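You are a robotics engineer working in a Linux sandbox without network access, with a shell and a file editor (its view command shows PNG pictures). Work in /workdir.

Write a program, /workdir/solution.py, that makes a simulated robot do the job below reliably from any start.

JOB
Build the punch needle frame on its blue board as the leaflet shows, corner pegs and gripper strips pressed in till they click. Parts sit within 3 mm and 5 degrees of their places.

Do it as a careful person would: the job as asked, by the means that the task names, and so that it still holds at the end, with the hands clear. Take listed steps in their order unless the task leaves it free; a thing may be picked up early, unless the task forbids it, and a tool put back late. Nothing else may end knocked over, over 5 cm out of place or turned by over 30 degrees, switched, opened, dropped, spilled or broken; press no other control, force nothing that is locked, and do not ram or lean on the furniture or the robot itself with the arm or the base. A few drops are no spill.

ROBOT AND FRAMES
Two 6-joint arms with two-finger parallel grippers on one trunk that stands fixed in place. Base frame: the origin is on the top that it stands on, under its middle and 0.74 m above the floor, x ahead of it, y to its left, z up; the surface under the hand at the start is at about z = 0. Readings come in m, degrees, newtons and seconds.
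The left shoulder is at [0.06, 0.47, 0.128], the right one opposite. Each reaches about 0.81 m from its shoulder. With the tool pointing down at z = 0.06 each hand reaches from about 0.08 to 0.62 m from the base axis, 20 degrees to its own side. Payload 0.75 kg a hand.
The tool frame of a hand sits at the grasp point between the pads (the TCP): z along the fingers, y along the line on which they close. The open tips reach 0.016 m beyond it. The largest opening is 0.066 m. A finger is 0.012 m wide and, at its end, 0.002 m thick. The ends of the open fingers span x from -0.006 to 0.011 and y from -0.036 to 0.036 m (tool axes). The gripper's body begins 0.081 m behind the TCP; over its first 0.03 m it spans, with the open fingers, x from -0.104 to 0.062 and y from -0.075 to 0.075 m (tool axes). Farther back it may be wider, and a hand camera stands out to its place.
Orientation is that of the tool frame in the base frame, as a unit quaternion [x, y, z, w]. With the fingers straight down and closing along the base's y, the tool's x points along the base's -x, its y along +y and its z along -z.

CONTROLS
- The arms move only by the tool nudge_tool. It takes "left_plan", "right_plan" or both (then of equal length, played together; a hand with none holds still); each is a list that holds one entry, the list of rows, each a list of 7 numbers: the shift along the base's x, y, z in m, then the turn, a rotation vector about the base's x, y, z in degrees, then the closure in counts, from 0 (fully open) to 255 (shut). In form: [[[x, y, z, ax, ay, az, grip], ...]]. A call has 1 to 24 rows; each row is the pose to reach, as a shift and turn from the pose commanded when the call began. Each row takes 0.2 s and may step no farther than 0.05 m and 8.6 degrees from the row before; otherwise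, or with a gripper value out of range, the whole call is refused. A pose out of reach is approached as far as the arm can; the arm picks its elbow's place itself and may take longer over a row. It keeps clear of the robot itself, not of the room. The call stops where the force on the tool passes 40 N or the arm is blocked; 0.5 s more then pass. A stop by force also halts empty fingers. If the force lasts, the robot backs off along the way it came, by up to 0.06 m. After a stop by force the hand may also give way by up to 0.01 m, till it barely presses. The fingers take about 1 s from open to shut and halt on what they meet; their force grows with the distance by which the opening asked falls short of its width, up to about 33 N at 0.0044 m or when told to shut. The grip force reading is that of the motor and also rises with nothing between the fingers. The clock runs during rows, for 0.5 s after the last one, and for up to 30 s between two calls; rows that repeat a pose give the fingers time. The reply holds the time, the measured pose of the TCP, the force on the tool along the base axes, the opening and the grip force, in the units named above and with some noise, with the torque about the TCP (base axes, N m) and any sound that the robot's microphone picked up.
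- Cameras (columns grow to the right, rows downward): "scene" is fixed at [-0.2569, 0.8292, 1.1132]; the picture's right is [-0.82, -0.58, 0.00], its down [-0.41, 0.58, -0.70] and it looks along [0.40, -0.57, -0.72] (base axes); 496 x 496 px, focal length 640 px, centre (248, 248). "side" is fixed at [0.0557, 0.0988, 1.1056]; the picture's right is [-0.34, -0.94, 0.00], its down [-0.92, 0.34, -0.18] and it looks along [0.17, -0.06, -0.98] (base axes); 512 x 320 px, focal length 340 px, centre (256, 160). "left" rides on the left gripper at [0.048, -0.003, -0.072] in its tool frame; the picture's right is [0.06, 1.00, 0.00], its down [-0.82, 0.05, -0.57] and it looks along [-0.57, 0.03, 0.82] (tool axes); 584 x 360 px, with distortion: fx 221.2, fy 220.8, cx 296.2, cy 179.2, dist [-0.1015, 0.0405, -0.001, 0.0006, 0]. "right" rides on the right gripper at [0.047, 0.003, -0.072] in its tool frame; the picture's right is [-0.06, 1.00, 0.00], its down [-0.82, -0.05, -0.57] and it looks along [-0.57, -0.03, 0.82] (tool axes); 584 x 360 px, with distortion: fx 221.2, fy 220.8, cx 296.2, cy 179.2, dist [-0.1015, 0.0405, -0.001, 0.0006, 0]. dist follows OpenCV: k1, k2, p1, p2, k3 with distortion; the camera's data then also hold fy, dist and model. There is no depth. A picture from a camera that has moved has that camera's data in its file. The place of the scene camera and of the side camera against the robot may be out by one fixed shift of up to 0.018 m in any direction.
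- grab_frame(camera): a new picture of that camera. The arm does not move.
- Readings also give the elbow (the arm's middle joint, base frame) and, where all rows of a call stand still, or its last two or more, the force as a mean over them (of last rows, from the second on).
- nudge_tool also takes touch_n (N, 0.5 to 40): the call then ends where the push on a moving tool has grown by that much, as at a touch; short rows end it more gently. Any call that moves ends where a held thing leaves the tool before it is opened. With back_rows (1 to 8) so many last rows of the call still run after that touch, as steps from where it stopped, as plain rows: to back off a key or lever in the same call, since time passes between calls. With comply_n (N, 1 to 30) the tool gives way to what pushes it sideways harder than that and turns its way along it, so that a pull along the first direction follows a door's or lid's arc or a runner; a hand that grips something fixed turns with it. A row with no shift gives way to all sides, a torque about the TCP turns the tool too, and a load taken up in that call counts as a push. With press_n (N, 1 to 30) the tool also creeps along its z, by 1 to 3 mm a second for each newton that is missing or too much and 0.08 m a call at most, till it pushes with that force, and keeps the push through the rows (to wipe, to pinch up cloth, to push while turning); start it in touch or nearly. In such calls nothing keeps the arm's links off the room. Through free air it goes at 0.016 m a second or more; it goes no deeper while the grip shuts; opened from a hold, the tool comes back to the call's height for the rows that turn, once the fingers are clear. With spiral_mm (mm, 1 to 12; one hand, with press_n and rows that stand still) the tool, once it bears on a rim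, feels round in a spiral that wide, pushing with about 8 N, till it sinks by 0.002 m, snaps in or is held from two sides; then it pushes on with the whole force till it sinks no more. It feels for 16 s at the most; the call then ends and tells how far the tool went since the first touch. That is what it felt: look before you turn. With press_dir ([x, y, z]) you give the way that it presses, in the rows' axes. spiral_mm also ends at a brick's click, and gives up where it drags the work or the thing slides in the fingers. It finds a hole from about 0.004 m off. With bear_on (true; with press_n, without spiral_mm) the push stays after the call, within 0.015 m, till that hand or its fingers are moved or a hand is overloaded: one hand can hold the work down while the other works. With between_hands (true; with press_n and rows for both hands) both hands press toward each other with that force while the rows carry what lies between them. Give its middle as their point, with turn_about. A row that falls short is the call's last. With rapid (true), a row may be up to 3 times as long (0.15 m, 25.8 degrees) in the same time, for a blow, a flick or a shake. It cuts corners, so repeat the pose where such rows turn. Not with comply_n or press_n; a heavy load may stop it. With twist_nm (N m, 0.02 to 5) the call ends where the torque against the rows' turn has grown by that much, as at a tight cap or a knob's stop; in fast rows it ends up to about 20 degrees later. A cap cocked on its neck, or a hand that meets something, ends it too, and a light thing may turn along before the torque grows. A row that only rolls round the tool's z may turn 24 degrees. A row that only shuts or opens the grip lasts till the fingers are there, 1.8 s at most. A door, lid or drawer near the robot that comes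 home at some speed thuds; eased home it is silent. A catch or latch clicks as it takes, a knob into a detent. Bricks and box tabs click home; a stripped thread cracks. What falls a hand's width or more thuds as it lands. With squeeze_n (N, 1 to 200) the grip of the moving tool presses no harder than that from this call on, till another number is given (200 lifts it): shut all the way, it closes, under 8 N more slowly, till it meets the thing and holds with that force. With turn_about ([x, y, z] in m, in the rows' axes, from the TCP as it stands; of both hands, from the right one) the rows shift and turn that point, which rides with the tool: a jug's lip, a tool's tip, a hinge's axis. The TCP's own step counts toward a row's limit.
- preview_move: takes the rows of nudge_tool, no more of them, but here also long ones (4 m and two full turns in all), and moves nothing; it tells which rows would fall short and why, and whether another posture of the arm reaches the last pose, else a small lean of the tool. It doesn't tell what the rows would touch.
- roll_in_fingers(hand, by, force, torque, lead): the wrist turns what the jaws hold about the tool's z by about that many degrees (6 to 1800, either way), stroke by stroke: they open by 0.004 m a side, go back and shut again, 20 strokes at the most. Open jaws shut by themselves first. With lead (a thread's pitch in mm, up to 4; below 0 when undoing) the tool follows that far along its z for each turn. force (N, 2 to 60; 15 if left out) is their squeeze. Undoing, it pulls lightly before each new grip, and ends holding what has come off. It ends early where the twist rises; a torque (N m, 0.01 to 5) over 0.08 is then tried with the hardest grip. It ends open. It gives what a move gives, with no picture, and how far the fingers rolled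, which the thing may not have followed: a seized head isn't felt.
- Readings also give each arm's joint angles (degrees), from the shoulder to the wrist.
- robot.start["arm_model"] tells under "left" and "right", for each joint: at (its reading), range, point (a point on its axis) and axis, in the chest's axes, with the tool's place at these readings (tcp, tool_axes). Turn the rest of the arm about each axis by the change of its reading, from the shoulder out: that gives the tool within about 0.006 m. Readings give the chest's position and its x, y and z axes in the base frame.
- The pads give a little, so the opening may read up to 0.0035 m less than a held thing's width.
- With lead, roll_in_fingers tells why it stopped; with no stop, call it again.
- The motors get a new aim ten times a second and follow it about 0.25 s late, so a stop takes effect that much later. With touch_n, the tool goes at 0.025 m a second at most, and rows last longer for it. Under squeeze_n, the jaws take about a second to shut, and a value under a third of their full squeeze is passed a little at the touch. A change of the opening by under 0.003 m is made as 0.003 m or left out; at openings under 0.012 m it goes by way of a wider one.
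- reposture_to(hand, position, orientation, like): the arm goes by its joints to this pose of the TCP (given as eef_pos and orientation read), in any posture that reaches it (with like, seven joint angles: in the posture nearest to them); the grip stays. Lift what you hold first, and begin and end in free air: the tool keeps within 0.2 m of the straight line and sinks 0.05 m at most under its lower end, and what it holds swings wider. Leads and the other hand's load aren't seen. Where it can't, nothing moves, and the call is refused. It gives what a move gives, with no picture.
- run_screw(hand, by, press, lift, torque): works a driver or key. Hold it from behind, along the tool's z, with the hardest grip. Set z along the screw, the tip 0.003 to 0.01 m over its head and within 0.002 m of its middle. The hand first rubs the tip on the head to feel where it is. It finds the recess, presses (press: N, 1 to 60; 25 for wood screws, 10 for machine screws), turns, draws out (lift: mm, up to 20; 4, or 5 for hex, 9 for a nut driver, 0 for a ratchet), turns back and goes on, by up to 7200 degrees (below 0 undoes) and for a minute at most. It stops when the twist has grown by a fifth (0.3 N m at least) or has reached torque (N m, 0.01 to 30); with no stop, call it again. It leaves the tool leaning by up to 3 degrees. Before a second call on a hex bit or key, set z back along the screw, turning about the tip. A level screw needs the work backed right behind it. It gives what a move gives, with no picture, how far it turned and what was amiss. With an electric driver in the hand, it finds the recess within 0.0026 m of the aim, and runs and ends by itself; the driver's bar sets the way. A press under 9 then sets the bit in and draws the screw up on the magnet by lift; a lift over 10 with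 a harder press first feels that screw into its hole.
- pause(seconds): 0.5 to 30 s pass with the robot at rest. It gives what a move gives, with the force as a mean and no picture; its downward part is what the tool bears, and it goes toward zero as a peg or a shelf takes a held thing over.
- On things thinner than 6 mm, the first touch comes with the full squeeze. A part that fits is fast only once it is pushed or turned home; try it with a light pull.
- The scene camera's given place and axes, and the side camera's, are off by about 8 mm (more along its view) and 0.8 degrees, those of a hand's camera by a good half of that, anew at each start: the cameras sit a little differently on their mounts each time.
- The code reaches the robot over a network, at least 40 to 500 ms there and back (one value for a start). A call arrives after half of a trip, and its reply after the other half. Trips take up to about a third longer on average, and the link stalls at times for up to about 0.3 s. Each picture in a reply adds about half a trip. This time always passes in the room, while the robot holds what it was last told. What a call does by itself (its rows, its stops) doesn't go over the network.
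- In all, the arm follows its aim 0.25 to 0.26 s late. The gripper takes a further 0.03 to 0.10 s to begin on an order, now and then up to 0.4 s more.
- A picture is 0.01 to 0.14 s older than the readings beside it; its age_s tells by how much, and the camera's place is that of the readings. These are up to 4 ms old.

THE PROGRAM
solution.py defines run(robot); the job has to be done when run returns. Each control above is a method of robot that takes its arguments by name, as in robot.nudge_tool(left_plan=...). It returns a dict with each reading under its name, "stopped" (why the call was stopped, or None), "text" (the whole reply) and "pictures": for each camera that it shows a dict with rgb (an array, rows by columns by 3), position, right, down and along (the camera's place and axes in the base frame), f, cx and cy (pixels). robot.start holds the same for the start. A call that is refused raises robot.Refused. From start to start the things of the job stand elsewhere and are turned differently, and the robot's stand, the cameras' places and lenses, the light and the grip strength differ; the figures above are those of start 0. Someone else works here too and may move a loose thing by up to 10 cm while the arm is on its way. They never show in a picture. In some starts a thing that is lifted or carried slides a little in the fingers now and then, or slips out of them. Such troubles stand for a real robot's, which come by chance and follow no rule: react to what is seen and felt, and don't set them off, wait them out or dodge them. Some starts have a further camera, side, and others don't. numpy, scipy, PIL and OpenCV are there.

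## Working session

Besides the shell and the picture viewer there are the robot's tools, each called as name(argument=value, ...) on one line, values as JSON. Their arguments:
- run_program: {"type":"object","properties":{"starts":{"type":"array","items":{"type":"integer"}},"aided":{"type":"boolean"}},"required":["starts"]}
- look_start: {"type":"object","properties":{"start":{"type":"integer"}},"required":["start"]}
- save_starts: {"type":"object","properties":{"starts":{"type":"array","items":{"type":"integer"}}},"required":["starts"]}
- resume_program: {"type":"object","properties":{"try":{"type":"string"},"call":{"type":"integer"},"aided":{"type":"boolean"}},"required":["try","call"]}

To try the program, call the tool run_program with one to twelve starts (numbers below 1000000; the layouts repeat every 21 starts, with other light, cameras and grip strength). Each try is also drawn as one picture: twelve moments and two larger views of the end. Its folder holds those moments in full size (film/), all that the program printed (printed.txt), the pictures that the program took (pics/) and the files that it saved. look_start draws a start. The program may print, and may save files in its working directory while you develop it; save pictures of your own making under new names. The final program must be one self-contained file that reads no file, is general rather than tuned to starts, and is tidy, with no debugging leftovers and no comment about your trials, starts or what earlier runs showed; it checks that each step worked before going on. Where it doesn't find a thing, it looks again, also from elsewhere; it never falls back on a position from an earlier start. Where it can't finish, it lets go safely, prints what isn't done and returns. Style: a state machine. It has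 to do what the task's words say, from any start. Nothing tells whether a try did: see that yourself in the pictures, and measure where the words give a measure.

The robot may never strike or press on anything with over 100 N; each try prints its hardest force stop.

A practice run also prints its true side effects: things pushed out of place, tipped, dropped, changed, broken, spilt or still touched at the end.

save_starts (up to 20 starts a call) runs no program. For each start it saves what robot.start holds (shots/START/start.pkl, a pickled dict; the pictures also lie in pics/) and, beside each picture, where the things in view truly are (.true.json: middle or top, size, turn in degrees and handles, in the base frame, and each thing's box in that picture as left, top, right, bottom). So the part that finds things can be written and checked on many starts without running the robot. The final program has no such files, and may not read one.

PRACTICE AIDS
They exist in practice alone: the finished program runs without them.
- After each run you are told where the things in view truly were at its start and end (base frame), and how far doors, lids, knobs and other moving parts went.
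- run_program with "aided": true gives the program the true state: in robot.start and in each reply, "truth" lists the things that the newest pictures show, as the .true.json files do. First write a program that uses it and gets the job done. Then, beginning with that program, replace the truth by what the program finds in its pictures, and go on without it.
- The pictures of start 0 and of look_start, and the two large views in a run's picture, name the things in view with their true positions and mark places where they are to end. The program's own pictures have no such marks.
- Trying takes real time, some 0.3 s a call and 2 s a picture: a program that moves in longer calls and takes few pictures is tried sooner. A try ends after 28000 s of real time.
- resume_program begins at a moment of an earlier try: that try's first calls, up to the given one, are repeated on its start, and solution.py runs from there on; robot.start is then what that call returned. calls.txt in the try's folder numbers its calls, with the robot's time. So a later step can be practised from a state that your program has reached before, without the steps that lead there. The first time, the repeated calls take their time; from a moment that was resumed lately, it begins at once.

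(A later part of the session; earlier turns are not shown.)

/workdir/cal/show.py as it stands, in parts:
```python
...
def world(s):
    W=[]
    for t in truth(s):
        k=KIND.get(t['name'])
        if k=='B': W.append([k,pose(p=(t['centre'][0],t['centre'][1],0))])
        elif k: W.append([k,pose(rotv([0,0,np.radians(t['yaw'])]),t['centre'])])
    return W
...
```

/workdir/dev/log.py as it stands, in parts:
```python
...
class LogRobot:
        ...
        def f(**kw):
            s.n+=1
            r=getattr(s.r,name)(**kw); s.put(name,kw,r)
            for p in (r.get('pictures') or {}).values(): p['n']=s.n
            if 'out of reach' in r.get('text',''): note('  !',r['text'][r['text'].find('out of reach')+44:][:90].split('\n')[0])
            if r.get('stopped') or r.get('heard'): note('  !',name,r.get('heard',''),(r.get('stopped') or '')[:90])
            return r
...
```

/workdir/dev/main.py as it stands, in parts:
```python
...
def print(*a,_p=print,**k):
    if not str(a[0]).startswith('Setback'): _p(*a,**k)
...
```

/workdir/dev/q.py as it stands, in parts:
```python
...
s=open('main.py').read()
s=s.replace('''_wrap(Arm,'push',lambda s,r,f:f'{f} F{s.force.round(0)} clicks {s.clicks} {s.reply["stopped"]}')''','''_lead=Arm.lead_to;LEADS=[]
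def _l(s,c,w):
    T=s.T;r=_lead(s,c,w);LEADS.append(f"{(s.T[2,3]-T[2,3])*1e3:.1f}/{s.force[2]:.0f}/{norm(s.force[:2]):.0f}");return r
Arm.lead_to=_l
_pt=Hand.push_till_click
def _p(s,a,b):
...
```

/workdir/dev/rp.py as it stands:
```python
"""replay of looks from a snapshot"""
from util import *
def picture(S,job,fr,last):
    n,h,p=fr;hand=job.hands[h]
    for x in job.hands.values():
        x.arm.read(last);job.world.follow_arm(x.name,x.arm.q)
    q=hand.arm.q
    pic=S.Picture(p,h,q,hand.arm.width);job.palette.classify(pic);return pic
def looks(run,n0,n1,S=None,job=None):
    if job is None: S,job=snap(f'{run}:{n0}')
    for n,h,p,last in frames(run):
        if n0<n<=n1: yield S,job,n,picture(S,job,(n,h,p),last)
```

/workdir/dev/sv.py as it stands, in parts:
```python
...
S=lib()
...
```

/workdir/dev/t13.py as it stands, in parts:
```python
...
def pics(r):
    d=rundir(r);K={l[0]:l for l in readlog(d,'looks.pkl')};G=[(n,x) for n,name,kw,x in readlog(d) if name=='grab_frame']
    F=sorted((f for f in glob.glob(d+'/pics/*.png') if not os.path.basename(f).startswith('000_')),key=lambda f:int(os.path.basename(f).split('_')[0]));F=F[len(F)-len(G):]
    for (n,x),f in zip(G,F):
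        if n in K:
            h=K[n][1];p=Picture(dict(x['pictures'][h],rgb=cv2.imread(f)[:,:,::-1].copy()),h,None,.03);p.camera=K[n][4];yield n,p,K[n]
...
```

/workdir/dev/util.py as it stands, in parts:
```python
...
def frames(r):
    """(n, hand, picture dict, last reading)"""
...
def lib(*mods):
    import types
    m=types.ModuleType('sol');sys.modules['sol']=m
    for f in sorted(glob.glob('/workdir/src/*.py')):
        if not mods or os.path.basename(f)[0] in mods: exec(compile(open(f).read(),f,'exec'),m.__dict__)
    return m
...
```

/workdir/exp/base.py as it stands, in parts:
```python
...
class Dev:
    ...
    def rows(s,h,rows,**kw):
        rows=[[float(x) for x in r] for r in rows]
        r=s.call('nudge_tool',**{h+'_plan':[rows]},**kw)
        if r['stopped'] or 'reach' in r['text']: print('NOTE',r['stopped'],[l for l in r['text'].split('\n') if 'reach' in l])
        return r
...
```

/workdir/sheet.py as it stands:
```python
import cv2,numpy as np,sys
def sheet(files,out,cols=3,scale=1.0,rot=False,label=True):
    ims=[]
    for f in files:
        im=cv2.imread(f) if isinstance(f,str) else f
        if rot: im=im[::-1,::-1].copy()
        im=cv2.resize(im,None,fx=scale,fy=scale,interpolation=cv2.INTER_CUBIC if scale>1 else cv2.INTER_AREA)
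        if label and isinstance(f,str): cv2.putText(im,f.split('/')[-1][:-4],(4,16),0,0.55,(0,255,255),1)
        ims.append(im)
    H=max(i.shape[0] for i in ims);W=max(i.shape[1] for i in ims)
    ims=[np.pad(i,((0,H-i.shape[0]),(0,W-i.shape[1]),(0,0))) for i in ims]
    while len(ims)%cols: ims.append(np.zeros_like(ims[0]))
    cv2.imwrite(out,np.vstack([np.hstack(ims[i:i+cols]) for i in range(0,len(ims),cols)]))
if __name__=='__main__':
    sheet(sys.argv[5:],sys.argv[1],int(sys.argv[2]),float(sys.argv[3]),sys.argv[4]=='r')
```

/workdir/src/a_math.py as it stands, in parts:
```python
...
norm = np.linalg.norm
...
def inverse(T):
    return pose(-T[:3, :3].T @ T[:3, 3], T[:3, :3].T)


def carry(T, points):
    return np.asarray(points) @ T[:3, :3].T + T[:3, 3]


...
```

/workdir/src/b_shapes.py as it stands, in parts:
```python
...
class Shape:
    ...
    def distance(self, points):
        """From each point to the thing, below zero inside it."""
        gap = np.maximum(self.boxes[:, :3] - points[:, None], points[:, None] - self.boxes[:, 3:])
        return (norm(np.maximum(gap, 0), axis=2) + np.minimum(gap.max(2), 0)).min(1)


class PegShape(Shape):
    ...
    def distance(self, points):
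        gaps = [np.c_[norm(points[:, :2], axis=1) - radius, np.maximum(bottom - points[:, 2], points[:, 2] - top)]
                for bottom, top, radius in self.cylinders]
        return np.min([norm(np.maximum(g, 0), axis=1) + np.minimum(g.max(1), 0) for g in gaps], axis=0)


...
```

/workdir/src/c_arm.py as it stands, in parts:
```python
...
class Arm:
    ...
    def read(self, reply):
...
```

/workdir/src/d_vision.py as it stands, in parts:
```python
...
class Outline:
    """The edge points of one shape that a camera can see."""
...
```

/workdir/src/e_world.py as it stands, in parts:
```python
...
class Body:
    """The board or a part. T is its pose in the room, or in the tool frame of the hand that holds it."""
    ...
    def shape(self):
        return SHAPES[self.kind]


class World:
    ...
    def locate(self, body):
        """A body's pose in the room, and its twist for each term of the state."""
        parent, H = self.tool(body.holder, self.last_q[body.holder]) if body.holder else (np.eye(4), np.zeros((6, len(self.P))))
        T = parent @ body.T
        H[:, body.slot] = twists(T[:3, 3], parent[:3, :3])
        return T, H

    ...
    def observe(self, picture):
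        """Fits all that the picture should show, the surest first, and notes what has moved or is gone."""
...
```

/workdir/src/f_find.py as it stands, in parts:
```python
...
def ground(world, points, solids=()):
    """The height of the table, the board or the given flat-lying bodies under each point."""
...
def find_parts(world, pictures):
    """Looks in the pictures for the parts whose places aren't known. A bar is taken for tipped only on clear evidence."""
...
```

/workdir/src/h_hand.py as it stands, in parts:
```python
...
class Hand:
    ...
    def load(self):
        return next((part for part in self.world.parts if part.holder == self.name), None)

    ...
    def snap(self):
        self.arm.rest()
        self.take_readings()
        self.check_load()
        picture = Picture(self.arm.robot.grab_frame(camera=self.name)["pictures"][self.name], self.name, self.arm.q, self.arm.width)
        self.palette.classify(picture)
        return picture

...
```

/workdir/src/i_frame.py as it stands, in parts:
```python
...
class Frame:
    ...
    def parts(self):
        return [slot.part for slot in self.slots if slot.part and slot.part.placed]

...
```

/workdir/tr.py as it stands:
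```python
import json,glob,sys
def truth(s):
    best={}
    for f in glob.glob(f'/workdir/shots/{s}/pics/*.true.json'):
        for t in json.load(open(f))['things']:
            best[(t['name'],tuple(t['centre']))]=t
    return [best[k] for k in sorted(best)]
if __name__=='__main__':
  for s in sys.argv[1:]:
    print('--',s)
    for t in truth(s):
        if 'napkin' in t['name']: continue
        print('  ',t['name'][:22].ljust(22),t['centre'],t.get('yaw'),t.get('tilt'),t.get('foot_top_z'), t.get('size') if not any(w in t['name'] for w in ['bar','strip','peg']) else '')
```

```bash
cd /workdir && sed -n 67,276p src/d_vision.py; sed -n 62,135p src/b_shapes.py
```

```text
class Palette:
    """Tells the materials by their colours, taken against the felt's so that a camera's tint drops out.

    A colour is its log brightness, log red over green and log blue over green. Each row gives a material,
    a weight, a mean colour and the lower triangle of the root of its covariance."""

    SHADES = (
        (FELT, 0.25, (-0.31, 0.04, -0.03), (0.174, 0.001, 0.040, 0.003, -0.018, 0.028)),
        (FELT, 1.75, (0.01, 0.01, 0.00), (0.124, 0.003, 0.032, 0.001, -0.014, 0.017)),
        (WOOD, 0.15, (0.15, 0.58, -0.75), (0.239, -0.019, 0.037, 0.042, -0.044, 0.047)),
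        (WOOD, 1.64, (0.64, 0.50, -0.65), (0.133, -0.018, 0.030, 0.029, -0.033, 0.035)),
        (WOOD, 0.21, (0.24, 0.49, -0.62), (0.186, -0.008, 0.038, 0.001, -0.054, 0.032)),
        (ORANGE, 0.32, (-0.05, 0.80, -0.89), (0.314, -0.025, 0.037, 0.013, -0.056, 0.097)),
        (ORANGE, 0.68, (0.30, 0.72, -0.67), (0.200, -0.064, 0.048, 0.083, -0.094, 0.059)),
        (RED, 0.10, (-0.40, 1.36, -0.32), (0.207, -0.041, 0.083, 0.035, -0.052, 0.068)),
        (RED, 0.90, (0.05, 1.23, -0.32), (0.122, -0.051, 0.067, 0.009, -0.011, 0.022)),
        (GREEN, 0.12, (-0.24, 0.04, -0.96), (0.176, -0.006, 0.034, 0.018, -0.024, 0.068)),
        (GREEN, 0.88, (0.10, 0.09, -0.85), (0.126, 0.002, 0.021, 0.014, 0.035, 0.064)),
        (BROWN, 0.22, (-0.19, 0.53, -0.46), (0.371, -0.047, 0.095, 0.040, -0.153, 0.061)),
        (BROWN, 0.78, (-0.02, 0.56, -0.45), (0.233, -0.012, 0.055, 0.011, -0.072, 0.035)),
        (ROBOT, 0.60, (-0.82, 0.36, -0.32), (0.208, -0.032, 0.036, 0.040, -0.024, 0.043)),
        (ROBOT, 0.40, (-0.38, 0.28, -0.23), (0.219, -0.009, 0.028, 0.002, -0.027, 0.036)),
        (OTHER, 1.26, (0.00, 0.59, -0.68), (0.150, -0.018, 0.029, 0.056, -0.083, 0.052)),
        (OTHER, 0.24, (0.25, 0.47, -0.41), (0.199, -0.034, 0.041, 0.061, -0.058, 0.048)),
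        (OTHER, 1.00, (0.77, 0.32, -0.33), (0.270, -0.024, 0.029, 0.035, -0.027, 0.025)),
        (OTHER, 0.30, (0.27, 0.53, -1.11), (0.217, -0.022, 0.023, 0.024, -0.043, 0.097)),
    )
    AXES = np.array([[1 / 3, 1 / 3, 1 / 3], [1, -1, 0], [0, -1, 1]], np.float32)
    LOW, STEP, CELLS = np.array([-1.6, -0.3, -1.5]), np.array([0.1, 0.02, 0.02]), (30, 100, 90)

    def __init__(self):
        colours = self.LOW + self.STEP * np.indices(self.CELLS).reshape(3, -1).T
        density = np.zeros((OTHER + 1, len(colours)))
        density[OTHER] = 1.0
        for stuff, weight, mean, triangle in self.SHADES:
            root = np.zeros((3, 3))
            root[np.tril_indices(3)] = triangle
            squares = (((colours - mean) @ np.linalg.inv(root).T) ** 2).sum(1)
            density[stuff] += weight / np.linalg.det(root) * (1 + squares / 9) ** -6
        self.table = (255 * density / density.sum(0)).astype(np.uint8)
        self.felts = {}

    def classify(self, picture):
        colour = np.log(cv2.GaussianBlur(picture.rgb.astype(np.float32), (0, 0), 0.7) + 6) @ self.AXES.T
        sample = colour[::3, ::3].reshape(-1, 3)
        blue = sample[(sample[:, 2] - sample[:, 1] > 0.18) & (sample[:, 0] > 3.4)]
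        felts = self.felts.setdefault(picture.hand, [])
        if len(blue) > 1000 and len(felts) < 15:
            felts.append(np.median(blue, axis=0))
        felt = np.median(felts, axis=0) if felts else np.array([4.3, -0.22, 0.19])
        cell = np.clip((colour - (felt + self.LOW - self.STEP / 2)) / self.STEP, 0, np.array(self.CELLS) - 1).astype(np.int32)
        picture.chances = self.table[:OTHER, np.ravel_multi_index(np.moveaxis(cell, 2, 0), self.CELLS)]


@dataclass
class Match:
    """How a shape fits a picture: the step to its best pose, what the edges tell about it, and how well they agree."""
    step: np.ndarray
    information: np.ndarray
    count: int
    edges: float
    fill: float
    pixels: np.ndarray
    agrees: np.ndarray

    @property
    def quality(self):
        return self.edges * min(1.0, self.fill / 0.6)


class Outline:
    """The edge points of one shape that a camera can see."""

    def __init__(self, picture, camera, shape, T, screens, own=False):
        self.picture, self.camera, self.to_camera = picture, camera, inverse(camera)
        self.shape, self.T, self.screens, self.own = shape, T, screens, own
        self.select(T)

    def select(self, T):
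        picture, shape, camera = self.picture, self.shape, self.camera
        eye = carry(inverse(T), camera[:3, 3])
        point, tangent, outward, shown, outline = shape.seen_from(eye)
        local = carry(self.to_camera @ T, point)
        skip = np.ceil(3.5 * norm(local, axis=1) / picture.focal[0] / shape.spacing).astype(int)
        keep = shown & (shape.rank % skip == 0) & (local[:, 2] < 0.5)
        facing = keep.sum()
        if self.own:
            pixels = picture.project(local)
            keep, outline = (pixels > 6).all(1) & (pixels < picture.size - 6).all(1), np.ones(len(point), bool)
        else:
            keep &= picture.room_at(local) > 3
            keep[keep] = ~shape.hides(point[keep], eye, -2e-4)
        for other, pose_of_other, margin in self.screens:
            into = inverse(pose_of_other)
            keep[keep] = ~other.hides(carry(into @ T, point[keep]), carry(into, camera[:3, 3]), margin)
        self.point, self.tangent, self.outward = point[keep], tangent[keep], outward[keep]
        self.outline, self.stuff = outline[keep], shape.stuffs[keep]
        self.count = int(keep.sum())
        self.scant = self.count < min(45, 0.3 * facing)
        crosswise = abs(self.tangent[:, np.argmax(shape.high - shape.low)]) < 0.7
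        self.among_pins = crosswise & self.outline & np.isin(self.stuff, (RED, GREEN))
        self.weight = np.where(crosswise, np.clip(0.5 * (~crosswise).sum() / max(crosswise.sum(), 1), 1, 4), 1.0)

    def place(self, step):
        """Pixels, outward normals, and how far each pixel moves along its normal with the shape's step."""
        T = nudged(self.T, step)
        M = self.to_camera @ T
        local = carry(M, self.point)
        moved = self.picture.project(local + 1e-5 * np.r_[np.zeros((1, 3)), self.to_camera[:3, :3].T][:, None])
        pixels, slope = moved[0], np.moveaxis(moved[1:] - moved[0], 0, 2) / 1e-5
        along = unit(np.einsum("nij,nj->ni", slope, self.tangent @ T[:3, :3].T))
        normal = np.c_[-along[:, 1], along[:, 0]]
        pull = np.einsum("ni,nij->nj", normal, slope)
        sign = np.where((pull * (self.outward @ T[:3, :3].T)).sum(1) < 0, -1.0, 1.0)[:, None]
        pull *= sign
        return pixels, normal * sign, np.c_[pull, np.cross(self.point @ T[:3, :3].T, pull)]

    @staticmethod
    def scan(image, pixels, normal, reach):
        """The strength of edges along each normal, in steps of half a pixel."""
        offsets = np.arange(-reach - 0.5, reach + 0.6, 0.5)
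        values = lookup(image, pixels[:, None] + normal[:, None] * offsets[:, None])
        return norm(values[:, 2:] - values[:, :-2], axis=2)

    def nearest_peaks(self, image, pixels, normal, reach):
        """How far along each normal the likeliest edge lies, and how strong it is."""
        strength, rows = self.scan(image, pixels, normal, reach), np.arange(self.count)
        offsets = np.arange(-reach, reach + 0.1, 0.5)[1:-1]
        left, middle, right = strength[:, :-2], strength[:, 1:-1], strength[:, 2:]
        merit = (middle >= left) * (middle > right) * middle * np.exp(-(offsets / reach) ** 2)
        k = merit.argmax(1)
        left, middle, right, found = left[rows, k], middle[rows, k], right[rows, k], merit[rows, k] > 0.2
        return found * (offsets[k] + 0.25 * (left - right) / np.minimum(left - 2 * middle + right, -1e-6)), found * middle

    def likeness(self, pixels, normal, offsets, stuffs):
        """How much the pixels along each normal look like that point's stuff."""
        out = np.zeros((self.count, len(offsets)), np.float32)
        for stuff in np.unique(stuffs):
            mine = stuffs == stuff
            out[mine] = lookup(self.picture.chances[stuff], pixels[mine, None] + normal[mine, None] * offsets[:, None])
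        return out / 255

    def sway(self, cover):
        """By how many pixels the edges may be off."""
        slope = self.place(np.zeros(6))[2]
        return np.percentile(np.sqrt(np.einsum("ni,ij,nj->n", slope, cover, slope)), 90)

    def search(self, step, cover, rng):
        """The likeliest step, found by drawing from the covariance and scoring edges and colours."""
        pixels, normal, slope = self.place(step)
        reach = int(np.clip(3 * self.sway(cover), 2, 45))
        side = int(np.clip(reach / 2, 2, 8))
        inside = np.cumsum(self.likeness(pixels, normal, np.arange(-reach - side, reach + side + 0.1, 0.5), self.stuff), axis=1)
        contrast = (2 * inside[:, 2 * side:-2 * side] - inside[:, :-4 * side] - inside[:, 4 * side:]) / (2 * side)
        strength = self.scan(self.picture.tone, pixels, normal, reach)
        peaks = strength >= cv2.dilate(strength, np.ones((1, 3)))
        peaks = (peaks * strength / (strength + 0.5)).astype(np.float32)
        root = np.linalg.cholesky(cover + 1e-14 * np.eye(6))
        start = np.linalg.solve(root, step)
        mean, scale, rows = start, np.eye(6), np.arange(self.count)
        for blur in (max(reach / 6, 1), max(reach / 14, 0.8), 0.7, 0.5):
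            ridge = cv2.GaussianBlur(peaks, (8 * int(blur + 1) + 1, 1), 2 * blur) * np.sqrt(2 * np.pi) * 2 * min(blur, 1.5)
            score = (np.minimum(ridge, 1) * 0.6 + contrast * self.outline[:, None]) * self.weight[:, None] / self.weight.sum()
            tries = mean + np.r_[np.zeros((1, 6)), rng.standard_normal((199, 6))] @ scale.T
            column = np.rint(2 * ((tries - start) @ (slope @ root).T + reach)).astype(int)
            gain = (score[rows, np.clip(column, 0, 4 * reach)] * (abs(column - 2 * reach) <= 2 * reach)).sum(1)
            best = tries[np.argsort(0.006 * (tries ** 2).sum(1) - gain)[:14]]
            mean, scale = best[0], np.linalg.cholesky(np.cov(best.T) + 0.08 * scale @ scale.T)
        return root @ mean, reach

    def fit(self, cover, rng):
        """The best of as many searches as the doubt about the pose calls for, judged by the edges that show in that pose."""
        matches, enough = [], 1
        while len(matches) < enough:
            step, reach = self.search(np.zeros(6), cover, rng)
            if reach > 10:
                step = self.search(step, cover / 4, rng)[0]
            matches.append(self.refine(step, cover))
            best = max(matches, key=lambda m: m.quality - 0.002 * m.step @ np.linalg.solve(cover, m.step))
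            enough = reach // 12 + 1 if best.quality > 0.9 else reach // 3
        if self.own or (abs(best.step) < six(0.002, 3 * DEG)).all():
            return best
        self.select(nudged(self.T, best.step))
        return self.refine(best.step, cover) if self.count >= 10 else replace(best, edges=0.0)

    def refine(self, step, cover):
        """Draws the shape onto the nearest edges. Blur may make the whole outline a little wider or narrower."""
        swell, depths = 0.0, np.array([-1.5, -2.5, -3.5])
        pixels, normal, _ = self.place(step)
        veiled = self.likeness(pixels, normal, depths, np.full(self.count, ROBOT)).min(1) > 0.6
        dazzled = lookup(self.picture.glare, pixels[:, None] + normal[:, None] * np.array([[-2], [2]])).min(1) > 0.5
        trust = self.weight * ((self.stuff == ROBOT) | ~veiled) * ~dazzled
        for reach, tolerance in ((3, 1.2), (2.5, 0.7), (2, 0.5), (2, 0.4)):
            pixels, normal, slope = self.place(step)
            gap, strength = self.nearest_peaks(self.picture.tone, pixels, normal, reach)
            gap += self.nearest_peaks(self.picture.light, pixels + normal * gap[:, None], normal, 1.0)[0]
            strength *= ~self.among_pins | (self.likeness(pixels, normal, -depths, self.stuff).min(1) < 0.6)
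            miss, found = gap - swell * self.outline, strength > 0
            weight = trust * strength / (strength + 0.5) / (1 + (miss / tolerance) ** 2)
            weight *= min(1, 30 / max(weight.sum(), 1)) / 0.4 ** 2
            target, rim = gap + slope @ step, weight * self.outline
            coupling, firmness = slope.T @ rim, rim.sum() + 1 / 0.25 ** 2
            information = slope.T @ (slope * weight[:, None]) - np.outer(coupling, coupling) / firmness
            pull = slope.T @ (weight * target) - coupling * (rim @ target) / firmness
            step = cover @ np.linalg.solve(np.eye(6) + information @ cover, pull)
            swell = rim @ (target - slope @ step) / firmness
        agrees = found & (abs(miss) < 0.9)
        share, rim = trust * np.where(self.outline, 1, 0.4) + 1e-9, trust * self.outline + 1e-9
        inner = self.likeness(pixels, normal, depths, self.stuff).max(1)
        return Match(step, information, int((trust > 0).sum()), share @ agrees / share.sum(), rim @ inner / rim.sum(), pixels, agrees)

    def seen_from(self, eye):
        """The edge points, their tangents and their outward directions, and which of them face the eye
        and lie on the outline."""
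        sight = unit(eye - self.point)
        a, b = (sight * self.first).sum(1), (sight * self.second).sum(1)
        outline = self.outline & (a * b <= 0)
        shown = (np.maximum(a, b) > 0) & (outline | (np.minimum(abs(a), abs(b)) > 0.15))
        return self.point, self.tangent, self.first + self.second, shown, outline

    def hides(self, points, eye, margin):
        ray = eye - points
        ray[abs(ray) < 1e-9] = 1e-9
        a = (self.boxes[:, :3] - margin - points[:, None]) / ray[:, None]
        b = (self.boxes[:, 3:] + margin - points[:, None]) / ray[:, None]
        enter, leave = np.minimum(a, b).max(2), np.maximum(a, b).min(2)
        return ((leave > np.maximum(enter, 0)) & (enter < 1)).any(1)

    def distance(self, points):
        """From each point to the thing, below zero inside it."""
        gap = np.maximum(self.boxes[:, :3] - points[:, None], points[:, None] - self.boxes[:, 3:])
        return (norm(np.maximum(gap, 0), axis=2) + np.minimum(gap.max(2), 0)).min(1)


class PegShape(Shape):
    """A peg along z, head up, with its origin under the head."""

    PROFILE = ((HEAD_LENGTH, 0.0063), (HEAD_LENGTH - 0.003, HEAD_RADIUS), (0.001, HEAD_RADIUS), (0, 0.008),
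               (0, SHANK_RADIUS), (0.001 - SHANK_LENGTH, SHANK_RADIUS), (-SHANK_LENGTH, 0.003))

    def __init__(self):
        super().__init__(BROWN)
        slopes = [np.array([0.0, 1.0])] + [unit(np.array([z0 - z1, r1 - r0]))
                                           for (z0, r0), (z1, r1) in zip(self.PROFILE, self.PROFILE[1:])] + [np.array([0.0, -1.0])]
        self.flanks = []
        for i, (z, radius) in enumerate(self.PROFILE):
            if i != 4:
                count = 28 if radius > 0.005 else 14
                for k in range(count):
                    out = turn(Z * 2 * np.pi * k / count) @ X
                    first, second = (s[0] * out + s[1] * Z for s in slopes[i:i + 2])
                    self.samples.append((z * Z + radius * out, np.cross(Z, out), first, second, True, BROWN, k, 0.004))
        self.rims = len(self.samples)
        for top, bottom, radius in ((HEAD_LENGTH - 0.004, 0.002, HEAD_RADIUS), (-0.002, 0.002 - SHANK_LENGTH, SHANK_RADIUS)):
            for side in (1, -1):
                for k, z in enumerate(np.arange(bottom, top + 1e-4, 0.002)):
                    self.samples.append((z * Z, Z, X, X, True, BROWN, k, 0.004))
                    self.flanks.append(side * radius)
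        self.flanks = np.array(self.flanks)
        self.cylinders = ((0.0005, HEAD_LENGTH - 0.0005, HEAD_RADIUS), (0.0005 - SHANK_LENGTH, 0.001, SHANK_RADIUS))
        self.done((-HEAD_RADIUS, -HEAD_RADIUS, -SHANK_LENGTH), (HEAD_RADIUS, HEAD_RADIUS, HEAD_LENGTH))

    def seen_from(self, eye):
        point, tangent, outward, shown, outline = super().seen_from(eye)
        point, toward = point.copy(), unit(eye * [1, 1, 0])
        lean = np.minimum(abs(self.flanks) / max(norm(eye[:2]), 1e-6), 1)
        out = np.outer(lean, toward) + np.outer(np.sign(self.flanks) * np.sqrt(1 - lean ** 2), np.cross(Z, toward))
        point[self.rims:] += out * abs(self.flanks)[:, None]
        outward[self.rims:], outline[self.rims:] = out, lean < 0.9
        return point, tangent, outward, outline | (shown & (point[:, 2] == HEAD_LENGTH) & (toward @ eye < eye[2])), outline

    def hides(self, points, eye, margin):
        ray, hit = eye - points, np.zeros(len(points), bool)
        for bottom, top, radius in self.cylinders:
            ends = np.sort((np.array([bottom - margin, top + margin]) - points[:, 2:]) / (ray[:, 2:] + 1e-12), axis=1)
            enter, leave = np.maximum(ends[:, 0], 0), np.minimum(ends[:, 1], 1)
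            nearest = -(points[:, :2] * ray[:, :2]).sum(1) / ((ray[:, :2] ** 2).sum(1) + 1e-12)
            at = points + np.clip(nearest, enter, leave)[:, None] * ray
            hit |= (enter < leave) & (norm(at[:, :2], axis=1) < radius + margin)
        return hit

    def distance(self, points):
        gaps = [np.c_[norm(points[:, :2], axis=1) - radius, np.maximum(bottom - points[:, 2], points[:, 2] - top)]
                for bottom, top, radius in self.cylinders]
```

```bash
cd /workdir/dev && cat > pegset.py <<'EOF'
"""replays surveys; records each peg hypothesis with features"""
from util import *
src=open('sv.py').read()
hook='''
_pt=S.put_to_test;REC=[];FITS=[]
_fit=S.Outline.fit
def fit(s,c,r):
    m=_fit(s,c,r);FITS.append((round(m.quality,2),round(m.edges,2),round(float(m.fill),2),m.count,s.scant));return m
S.Outline.fit=fit
def pt(world,pictures,part,T):
    FITS.clear();q,T2=_pt(world,pictures,part,T)
    if part.kind=='peg' and q>.45:
        core=S.carry(T2,np.outer((-.017,-.011,-.005,.003,.011),S.Z));rad=np.array([4,4,4,9,9])/1e3
        gap=np.min([o.shape.distance(S.carry(S.inverse(o.T),core)) for o in world.bodies if o.T is not None]+[core[:,2]-S.ground(world,core)],axis=0)-rad
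        REC.append((d,q,T2,T,list(FITS),gap.min(),world.board.T))
    return q,T2
S.put_to_test=pt
'''
exec(src.replace("S=lib()\n","S=lib()\n"+hook))
pickle.dump(REC,open(os.environ['OUT'],'wb'))
EOF
export OMP_NUM_THREADS=1; (OUT=/tmp/p1.pkl python3 pegset.py 039 036_start12 > /tmp/a.txt & OUT=/tmp/p2.pkl python3 pegset.py 035 036_start13 036_start14 >/tmp/b.txt; wait); cat /tmp/a.txt /tmp/b.txt | grep -v "lost \[\] missed \[\]"; grep -E ":[0-9]{2,}" /tmp/a.txt /tmp/b.txt
cat > pegset2.py <<'EOF'
from util import *
R=pickle.load(open('/tmp/p1.pkl','rb'))+pickle.load(open('/tmp/p2.pkl','rb'));rows={}
for d,q,T,T0,F,gap,B in R:
    L=int(d.split('start')[1])%21;tr=[t for t in truth(L) if t['name']=='corner peg'];bt=[t for t in truth(L) if 'board' in t['name']][0]
    c=T[:3,3]-.0035*T[:3,2];c[:2]-=B[:2,3]-bt['centre'][:2]
    e,i=min((np.linalg.norm(c-t['centre']),i) for i,t in enumerate(tr))
    key=(d[-12:],i if e<.025 else tuple((c[:2]*40).round()))
    rows.setdefault(key,[]).append((q,e,gap,F,c))
T=[];Fa=[]
for k,v in rows.items():
    q,e,gap,F,c=max(v,key=lambda x:x[0]);(T if isinstance(k[1],int) else Fa).append((q,k[0],e,gap,F,c))
for name,X in (('true, worst',sorted(T,key=lambda x:x[0])[:14]),('true, deepest',sorted(T,key=lambda x:x[3])[:6]),('false, best',sorted(Fa,key=lambda x:-x[0])[:22])):
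    print(name,len(T),len(Fa))
    for q,d,e,gap,F,c in X: print('%.2f'%q,d,'e%.0f gap%.1f'%(e*1e3,gap*1e3),(c*1e3).round(),' '.join('%.2f/%.2f/%d%s'%(f[1],f[2],f[3],'s'*f[4]) for f in F))
EOF
python3 pegset2.py
```

```text
/tmp/a.txt:039_start142 10:1 12:1 1:2 2:1 3:1 4:1 5:1 6:2 7:3 8:1 9:3 9:86 lost [] missed [] 14s
/tmp/a.txt:039_start143 10:9 11:10 12:10 1:9 2:8 3:8 4:8 5:10 6:10 7:9 8:9 9:10 lost [] missed [] 14s
/tmp/a.txt:039_start144 10:3 11:3 12:2 1:2 2:3 3:2 4:2 5:2 6:3 7:3 8:4 9:23 lost [] missed [] 15s
/tmp/a.txt:039_start146 10:173 10:5 11:5 12:5 1:6 2:5 3:6 4:6 5:5 6:5 7:5 8:6 lost [] missed [] 13s
/tmp/b.txt:035_start139 10:3 11:5 11:65 12:3 1:1 2:1 3:2 4:1 5:3 6:3 7:4 8:3 lost [] missed [] 16s
true, worst 108 99Traceback (most recent call last):
  File "/workdir/dev/pegset2.py", line 14, in <module>
    for q,d,e,gap,F,c in X: print('%.2f'%q,d,'e%.0f gap%.1f'%(e*1e3,gap*1e3),(c*1e3).round(),' '.join('%.2f/%.2f/%d%s'%(f[1],f[2],f[3],'s'*f[4]) for f in F))
                                                                                             ~~~~~~~~^^^^^^^^^^^^^^^^^^^^^^^^^^^^^^^^^^^^^^^^^^^^^^^^^^^^^^^
  File "/workdir/dev/pegset2.py", line 14, in <genexpr>
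    for q,d,e,gap,F,c in X: print('%.2f'%q,d,'e%.0f gap%.1f'%(e*1e3,gap*1e3),(c*1e3).round(),' '.join('%.2f/%.2f/%d%s'%(f[1],f[2],f[3],'s'*f[4]) for f in F))
                                                                                                                                       ~~~^~~~~
TypeError: can't multiply sequence by non-int of type 'numpy.bool'
```

```bash
cd /workdir/dev && sed -i "s/'s'\*f\[4\]/'s'*int(f[4])/" pegset2.py && python3 pegset2.py
```

```text
true, worst 108 99
0.70 039_start142 e1 gap-0.3 [ 206. -505.   17.] 0.84/0.97/32 0.75/0.44/12
0.73 036_start127 e2 gap1.0 [ 452. -251.   18.] 0.82/0.90/33 0.64/0.94/33 0.59/0.87/32
0.73 035_start127 e2 gap1.4 [ 451. -251.   18.] 0.78/0.92/32 0.50/0.88/32 0.68/0.91/31
0.74 039_start142 e4 gap-1.8 [ 289. -529.    9.] 0.70/0.95/27 0.78/0.82/27
0.76 035_start139 e5 gap-4.2 [ 349. -430.    7.] 0.77/0.89/31 0.75/0.88/32 0.67/0.69/18
0.78 035_start142 e3 gap-1.0 [ 289. -529.   10.] 0.80/0.89/25 0.75/0.82/28
0.81 035_start142 e2 gap-0.6 [ 205. -506.   17.] 0.73/0.87/30 1.00/0.53/12
0.81 036_start142 e2 gap1.4 [ 438. -376.   18.] 0.88/0.92/32 0.72/0.88/29 0.74/0.94/23
0.81 039_start145 e5 gap-3.2 [ 449. -417.   14.] 0.50/0.65/34 0.89/0.82/28 0.72/0.89/17
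0.81 036_start142 e3 gap-0.5 [ 288. -528.   11.] 0.88/0.91/25 0.74/0.90/27
0.81 036_start127 e1 gap0.9 [ 416. -309.   18.] 0.74/0.90/34 0.88/0.90/33 0.75/0.83/20
0.83 036_start127 e1 gap-0.4 [ 181. -137.   16.] 0.84/0.80/31 0.78/0.81/32 0.82/0.67/33
0.83 039_start142 e2 gap1.4 [ 438. -376.   18.] 0.88/0.95/32 0.63/0.91/27 0.78/0.96/23
0.84 039_start146 e3 gap-1.8 [ 454. -290.   15.] 0.77/0.95/31 0.90/0.96/20 0.79/0.94/28
true, deepest 108 99
0.97 039_start126 e1 gap-14.8 [ 276. -330.   28.] 0.98/0.93/33 0.92/0.93/27 0.96/0.90/25
0.89 039_start144 e21 gap-12.7 [ 198. -290.   17.] 0.89/0.92/18
1.00 035_start134 e2 gap-7.0 [ 430. -266.   15.] 1.00/0.91/26 1.00/0.93/26 0.92/0.93/26
0.95 035_start131 e5 gap-4.5 [ 333. -281.   12.] 0.97/0.85/34 0.92/0.92/25 0.81/0.90/26
0.76 035_start139 e5 gap-4.2 [ 349. -430.    7.] 0.77/0.89/31 0.75/0.88/32 0.67/0.69/18
0.91 036_start133 e2 gap-3.6 [ 391. -248.   18.] 0.88/0.96/26 0.90/0.94/31 0.92/0.88/25
false, best 108 99
0.95 039_start142 e659 gap-16.3 [407. 283.  17.] 1.00/0.57/10
0.92 036_start130 e557 gap-11.1 [452. 405.   9.] 0.92/0.67/13
0.91 039_start140 e689 gap-5.9 [479. 474.  10.] 0.91/0.60/11
0.87 039_start146 e542 gap-11.4 [414. 252.  16.] 1.00/0.83/12 0.88/0.50/16 0.56/0.82/16
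0.86 039_start140 e665 gap-9.2 [460. 458.   9.] 0.91/0.57/11
0.82 039_start140 e669 gap-10.4 [468. 458.   9.] 0.83/0.59/12
0.82 035_start139 e703 gap-15.9 [441. 404.  17.] 0.82/0.65/11
0.80 036_start130 e572 gap-10.8 [464. 416.   9.] 0.80/0.86/15
0.75 039_start143 e612 gap-10.3 [272. 405.  20.] 0.79/0.63/14 0.71/0.69/14
0.73 035_start128 e530 gap-15.5 [309. 281.  13.] 0.77/0.83/13 0.70/0.80/10 0.23/0.76/13
0.72 036_start135 e714 gap-13.9 [308. 489.  15.] 0.77/0.56/13
0.70 039_start141 e510 gap-13.4 [309. 278.  16.] 0.80/0.54/15 0.55/0.53/20 0.69/0.70/13
0.70 035_start132 e623 gap-16.7 [440. 447.  16.] 0.75/0.56/12
0.69 036_start131 e217 gap-0.3 [ 558. -111.    8.] 0.82/0.53/33 0.85/0.23/34 0.76/0.52/34
0.68 039_start137 e134 gap7.0 [551. -61.  16.] 0.68/0.43/28 0.87/0.46/31 0.85/0.49/34
0.68 036_start129 e626 gap-15.7 [376. 292.  20.] 0.75/0.73/12 0.62/0.60/13 0.67/0.52/12
0.65 036_start131 e198 gap1.8 [ 567. -170.   12.] 0.81/0.48/32 0.52/0.28/31 0.78/0.50/27
0.65 035_start130 e253 gap1.3 [538. -30.  11.] 0.82/0.57/33 0.81/0.38/32 0.59/0.48/34
0.65 035_start131 e198 gap3.9 [ 567. -171.   12.] 0.94/0.46/31 0.68/0.25/34 0.74/0.47/34
0.65 039_start143 e595 gap-7.6 [272. 387.  17.] 0.81/0.57/11 0.64/0.50/14
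0.65 039_start136 e199 gap1.4 [ 524. -146.   10.] 0.76/0.43/33 0.79/0.57/33 0.56/0.33/34
0.64 035_start139 e297 gap3.6 [ 532. -158.   14.] 0.88/0.47/33 0.62/0.29/32 0.79/0.45/29
```

```bash
cd /workdir/dev && cat > fp.py <<'EOF'
"""fp.py RUN..: looks for parts that aren't there in the pictures of a run; lists what would be accepted"""
from rp import *
import copy
KINDS=os.environ.get('K','peg').split(',');STEP=int(os.environ.get('STEP',3));OFF=int(os.environ.get('OFF',0))
for d in sorted(x for p in sys.argv[1:] for x in glob.glob(f'/workdir/runs/{p}*')):
    run=os.path.basename(d);F=frames(run);snaps=sorted(int(f[:-4]) for f in os.listdir(d+'/snap'));calls=0
    for n0,n1 in list(zip(snaps,snaps[1:]))[1+OFF::STEP]:
        fr=[f for f in F if n0<f[0]<=n1][:2]
        if not fr: continue
        S,job=snap(f'{run}:{n0}');W=job.world;pics=[]
        for n,h,p,last in fr:
            pic=picture(S,job,(n,h,p),last);W.observe(pic);pics.append(pic)
        if any(b.missed or b.T is None for b in W.bodies): continue
        FITS=[];_fit=S.Outline.fit;_pt=S.put_to_test;REC=[]
        def fit(s,c,r):
            m=_fit(s,c,r);FITS.append('%.2f/%.2f/%d'%(m.edges,m.fill,m.count));return m
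        def pt(w,ps,part,T):
            FITS.clear();q,T2=_pt(w,ps,part,T);REC.append((q,T2,list(FITS)));return q,T2
        S.Outline.fit=fit;S.put_to_test=pt
        for kind in KINDS:
            extra=S.Body(kind,W.parts[0].slot);W.parts.append(extra);W.put=lambda b,T,s:setattr(b,'found',T);REC.clear()
            S.find_parts(W,pics);W.parts.pop();calls+=1
            if hasattr(extra,'found'):
                T=extra.found;q,_,fs=next(r for r in REC if r[1] is T)
                dist=lambda P:np.min([o.shape.distance(S.carry(S.inverse(W.locate(o)[0]),P)) for o in W.bodies]+[P[:,2]-S.ground(W,P)],axis=0)
                P=S.carry(T,np.outer((-.015,-.005,.007),S.Z) if kind=='peg' else np.outer((-.7,0,.7),S.X*extra.shape.high[0]))
                print(run[-7:],n0,kind,'%.2f'%q,(T[:3,3]*1e3).round(),T[:3,2].round(1),(dist(P)*1e3).round(),*fs,flush=True)
    print(run,calls,'calls',flush=True)
EOF
export OMP_NUM_THREADS=1; (timeout 570 python3 fp.py 039_start12 039_start13 > /tmp/a.txt 2>&1 & timeout 570 python3 fp.py 039_start140 039_start141 039_start143 039_start144 039_start145 >/tmp/b.txt 2>&1; wait); cat /tmp/a.txt /tmp/b.txt
```

```text
tart126 117 peg 0.88 [472. 435.  10.] [ 0.1  1.  -0. ] [11. 10. 10.] 0.88/0.63/16
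tart126 485 peg 0.79 [-103. -322.    4.] [-0.8  0.6  0.1] [3. 4. 4.] 0.80/0.60/20
tart126 568 peg 0.83 [212.  31.  44.] [ 0.8 -0.6 -0. ] [13.  7.  6.] 0.87/0.58/23
tart126 759 peg 0.76 [383. 247.  47.] [-0.  -0.1 -1. ] [-2.  7. -5.] 0.76/0.88/21
tart126 817 peg 0.78 [ 607. -133.    7.] [-1.  -0.  -0.1] [8. 7. 7.] 0.78/0.86/30
tart126 878 peg 0.97 [190.  42.  12.] [-0.1 -1.  -0.1] [2. 3. 4.] 1.00/0.79/13 0.94/0.72/17
tart126 929 peg 0.75 [337.  33.  19.] [ 1. -0.  0.] [-6. -5. -5.] 0.75/0.98/12
039_start126 13 calls
tart136 123 peg 0.91 [325. 329.  22.] [0.1 1.  0.1] [1. 2. 3.] 0.91/0.71/11
tart136 326 peg 0.69 [390. 259.  39.] [-0.7 -0.8  0.1] [8. 7. 4.] 0.69/0.91/13
tart136 480 peg 0.76 [ 549. -190.   10.] [ 1. -0.  0.] [10. 10. 10.] 0.80/0.57/10
tart136 681 peg 0.88 [435. 126.  17.] [-0.2 -1.   0. ] [9. 9. 9.] 0.88/0.62/11
tart136 773 peg 0.71 [379.  53.  45.] [ 0.  -0.1 -1. ] [14.  4. -5.] 0.68/0.60/56 0.74/0.64/46
tart136 874 peg 0.75 [ 585. -146.   12.] [ 1. -0.  0.] [12. 12. 12.] 0.75/0.68/32
039_start136 14 calls
tart137 50 peg 1.00 [306. 505.  16.] [-0.9  0.4 -0. ] [2. 5. 8.] 1.00/0.87/13
tart137 519 peg 0.75 [588. 195.   7.] [0.5 0.9 0. ] [7. 7. 7.] 0.75/0.61/32
tart137 763 peg 0.80 [292.  32.  18.] [ 1. -0.  0.] [-7. -7. -6.] 0.80/0.90/10
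tart137 886 peg 0.75 [217.  29.  44.] [-1.   0.1 -0.1] [9. 2. 1.] 0.81/0.55/59
tart137 935 peg 1.00 [383.  46.  34.] [-1.  -0.1  0.1] [ 0.  1. -2.] 1.00/0.72/11
tart137 1143 peg 0.73 [370.  48.  42.] [ 0.  -1.   0.2] [ 4.  3. -2.] 0.68/0.55/57 0.83/0.89/23
039_start137 17 calls
tart138 322 peg 0.85 [204.  22.  44.] [-0.6 -0.8 -0. ] [-3.  5. 12.] 0.82/0.60/11 0.88/0.63/16
tart138 535 peg 0.69 [ -96. -326.   11.] [-1.  -0.1  0. ] [10. 11. 11.] 0.69/0.60/29
tart138 611 peg 0.94 [611.  50.  10.] [-0.9 -0.3 -0. ] [10. 10. 10.] 0.94/0.76/20
tart138 636 peg 0.70 [227.  33.  44.] [ 1. -0.  0.] [-2.  2. 13.] 0.70/0.70/14
tart138 714 peg 1.00 [222.  37.  43.] [-0.5  0.8  0.1] [10.  5.  1.] 1.00/0.88/19
039_start138 14 calls
tart140 50 peg 0.85 [427. 419.  33.] [-0.7 -0.7 -0. ] [6. 6. 5.] 0.85/0.65/24
tart140 606 peg 0.99 [-74. 197.   9.] [ 0.6 -0.8 -0. ] [9. 9. 8.] 1.00/0.59/8
039_start140 13 calls
tart141 437 peg 1.00 [286. -18.  16.] [1.  0.2 0. ] [8. 8. 8.] 1.00/0.98/10
tart141 534 peg 0.92 [295. -27.  17.] [-0.  -1.   0.1] [7. 8. 9.] 0.92/0.98/13
tart141 609 peg 1.00 [377.  36.  47.] [ 0.  0. -1.] [16.  6. -6.] 1.00/0.85/18
tart141 677 peg 0.82 [267. 197.   9.] [ 0.5 -0.9 -0.1] [3. 2. 1.] 0.82/0.60/11
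tart141 800 peg 0.87 [227.  38.  43.] [-0.2  1.   0.1] [ 9.  3. -0.] 0.90/0.58/48
tart141 827 peg 0.79 [369. 237.  43.] [0.7 0.7 0. ] [11.  6. -3.] 0.79/0.83/19
039_start141 14 calls
tart143 50 peg 0.80 [284. 418.  17.] [-0.6  0.8 -0. ] [ 0. -4.  6.] 0.80/0.77/10
tart143 285 peg 0.93 [-42. 418.  13.] [-1.  0.  0.] [13. 13. 13.] 1.00/0.56/7
tart143 519 peg 0.69 [385.  85.  39.] [-0.9  0.4  0.1] [5. 6. 5.] 0.69/0.96/13
tart143 778 peg 0.90 [363. 277.  37.] [0.1 1.  0. ] [ 0.  5. -1.] 0.92/0.59/24
tart143 935 peg 0.83 [330. 294.  14.] [-0.   1.   0.1] [-4. -5. -4.] 0.95/0.53/19
039_start143 13 calls
tart144 116 peg 0.87 [ 184. -333.    7.] [ 0.9  0.5 -0. ] [8. 7. 7.] 1.00/0.44/10 1.00/0.60/11
tart144 642 peg 0.75 [335.  53.  21.] [-1.  0. -0.] [-2. -2. -1.] 0.75/0.62/12
tart144 793 peg 0.93 [ 599. -137.   12.] [-1.  0. -0.] [13. 12. 12.] 0.93/0.84/30
tart144 852 peg 0.79 [305.  41.  18.] [0.  1.  0.1] [ -2. -10.  -6.] 0.81/0.59/21
tart144 898 peg 0.71 [376. 240.  45.] [-0.  -0.1 -1. ] [14.  4. -5.] 0.67/0.63/48 0.75/0.89/28
039_start144 14 calls
tart145 338 peg 0.67 [382. 282.  42.] [ 0.7  0.7 -0. ] [-3.  7. 10.] 0.80/0.67/10 0.54/0.60/13
tart145 554 peg 0.91 [371. 268.  49.] [ 0. -0. -1.] [18.  8. -4.] 0.91/0.90/11
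tart145 590 peg 0.91 [207. 100.  33.] [0.3 1.  0. ] [1. 1. 4.] 0.90/0.65/10 0.93/0.94/14
tart145 729 peg 0.85 [351.  82.  20.] [-1.   0.   0.1] [-1. -1. -2.] 1.00/0.51/11
tart145 861 peg 0.93 [267. 274.  12.] [-0.   1.   0.2] [-2. -4. -4.] 1.00/0.51/17 1.00/0.86/20
tart145 930 peg 0.78 [ -94. -155.   15.] [-0.  0. -1.] [30. 20.  8.] 0.81/0.57/16
039_start145 14 calls
```

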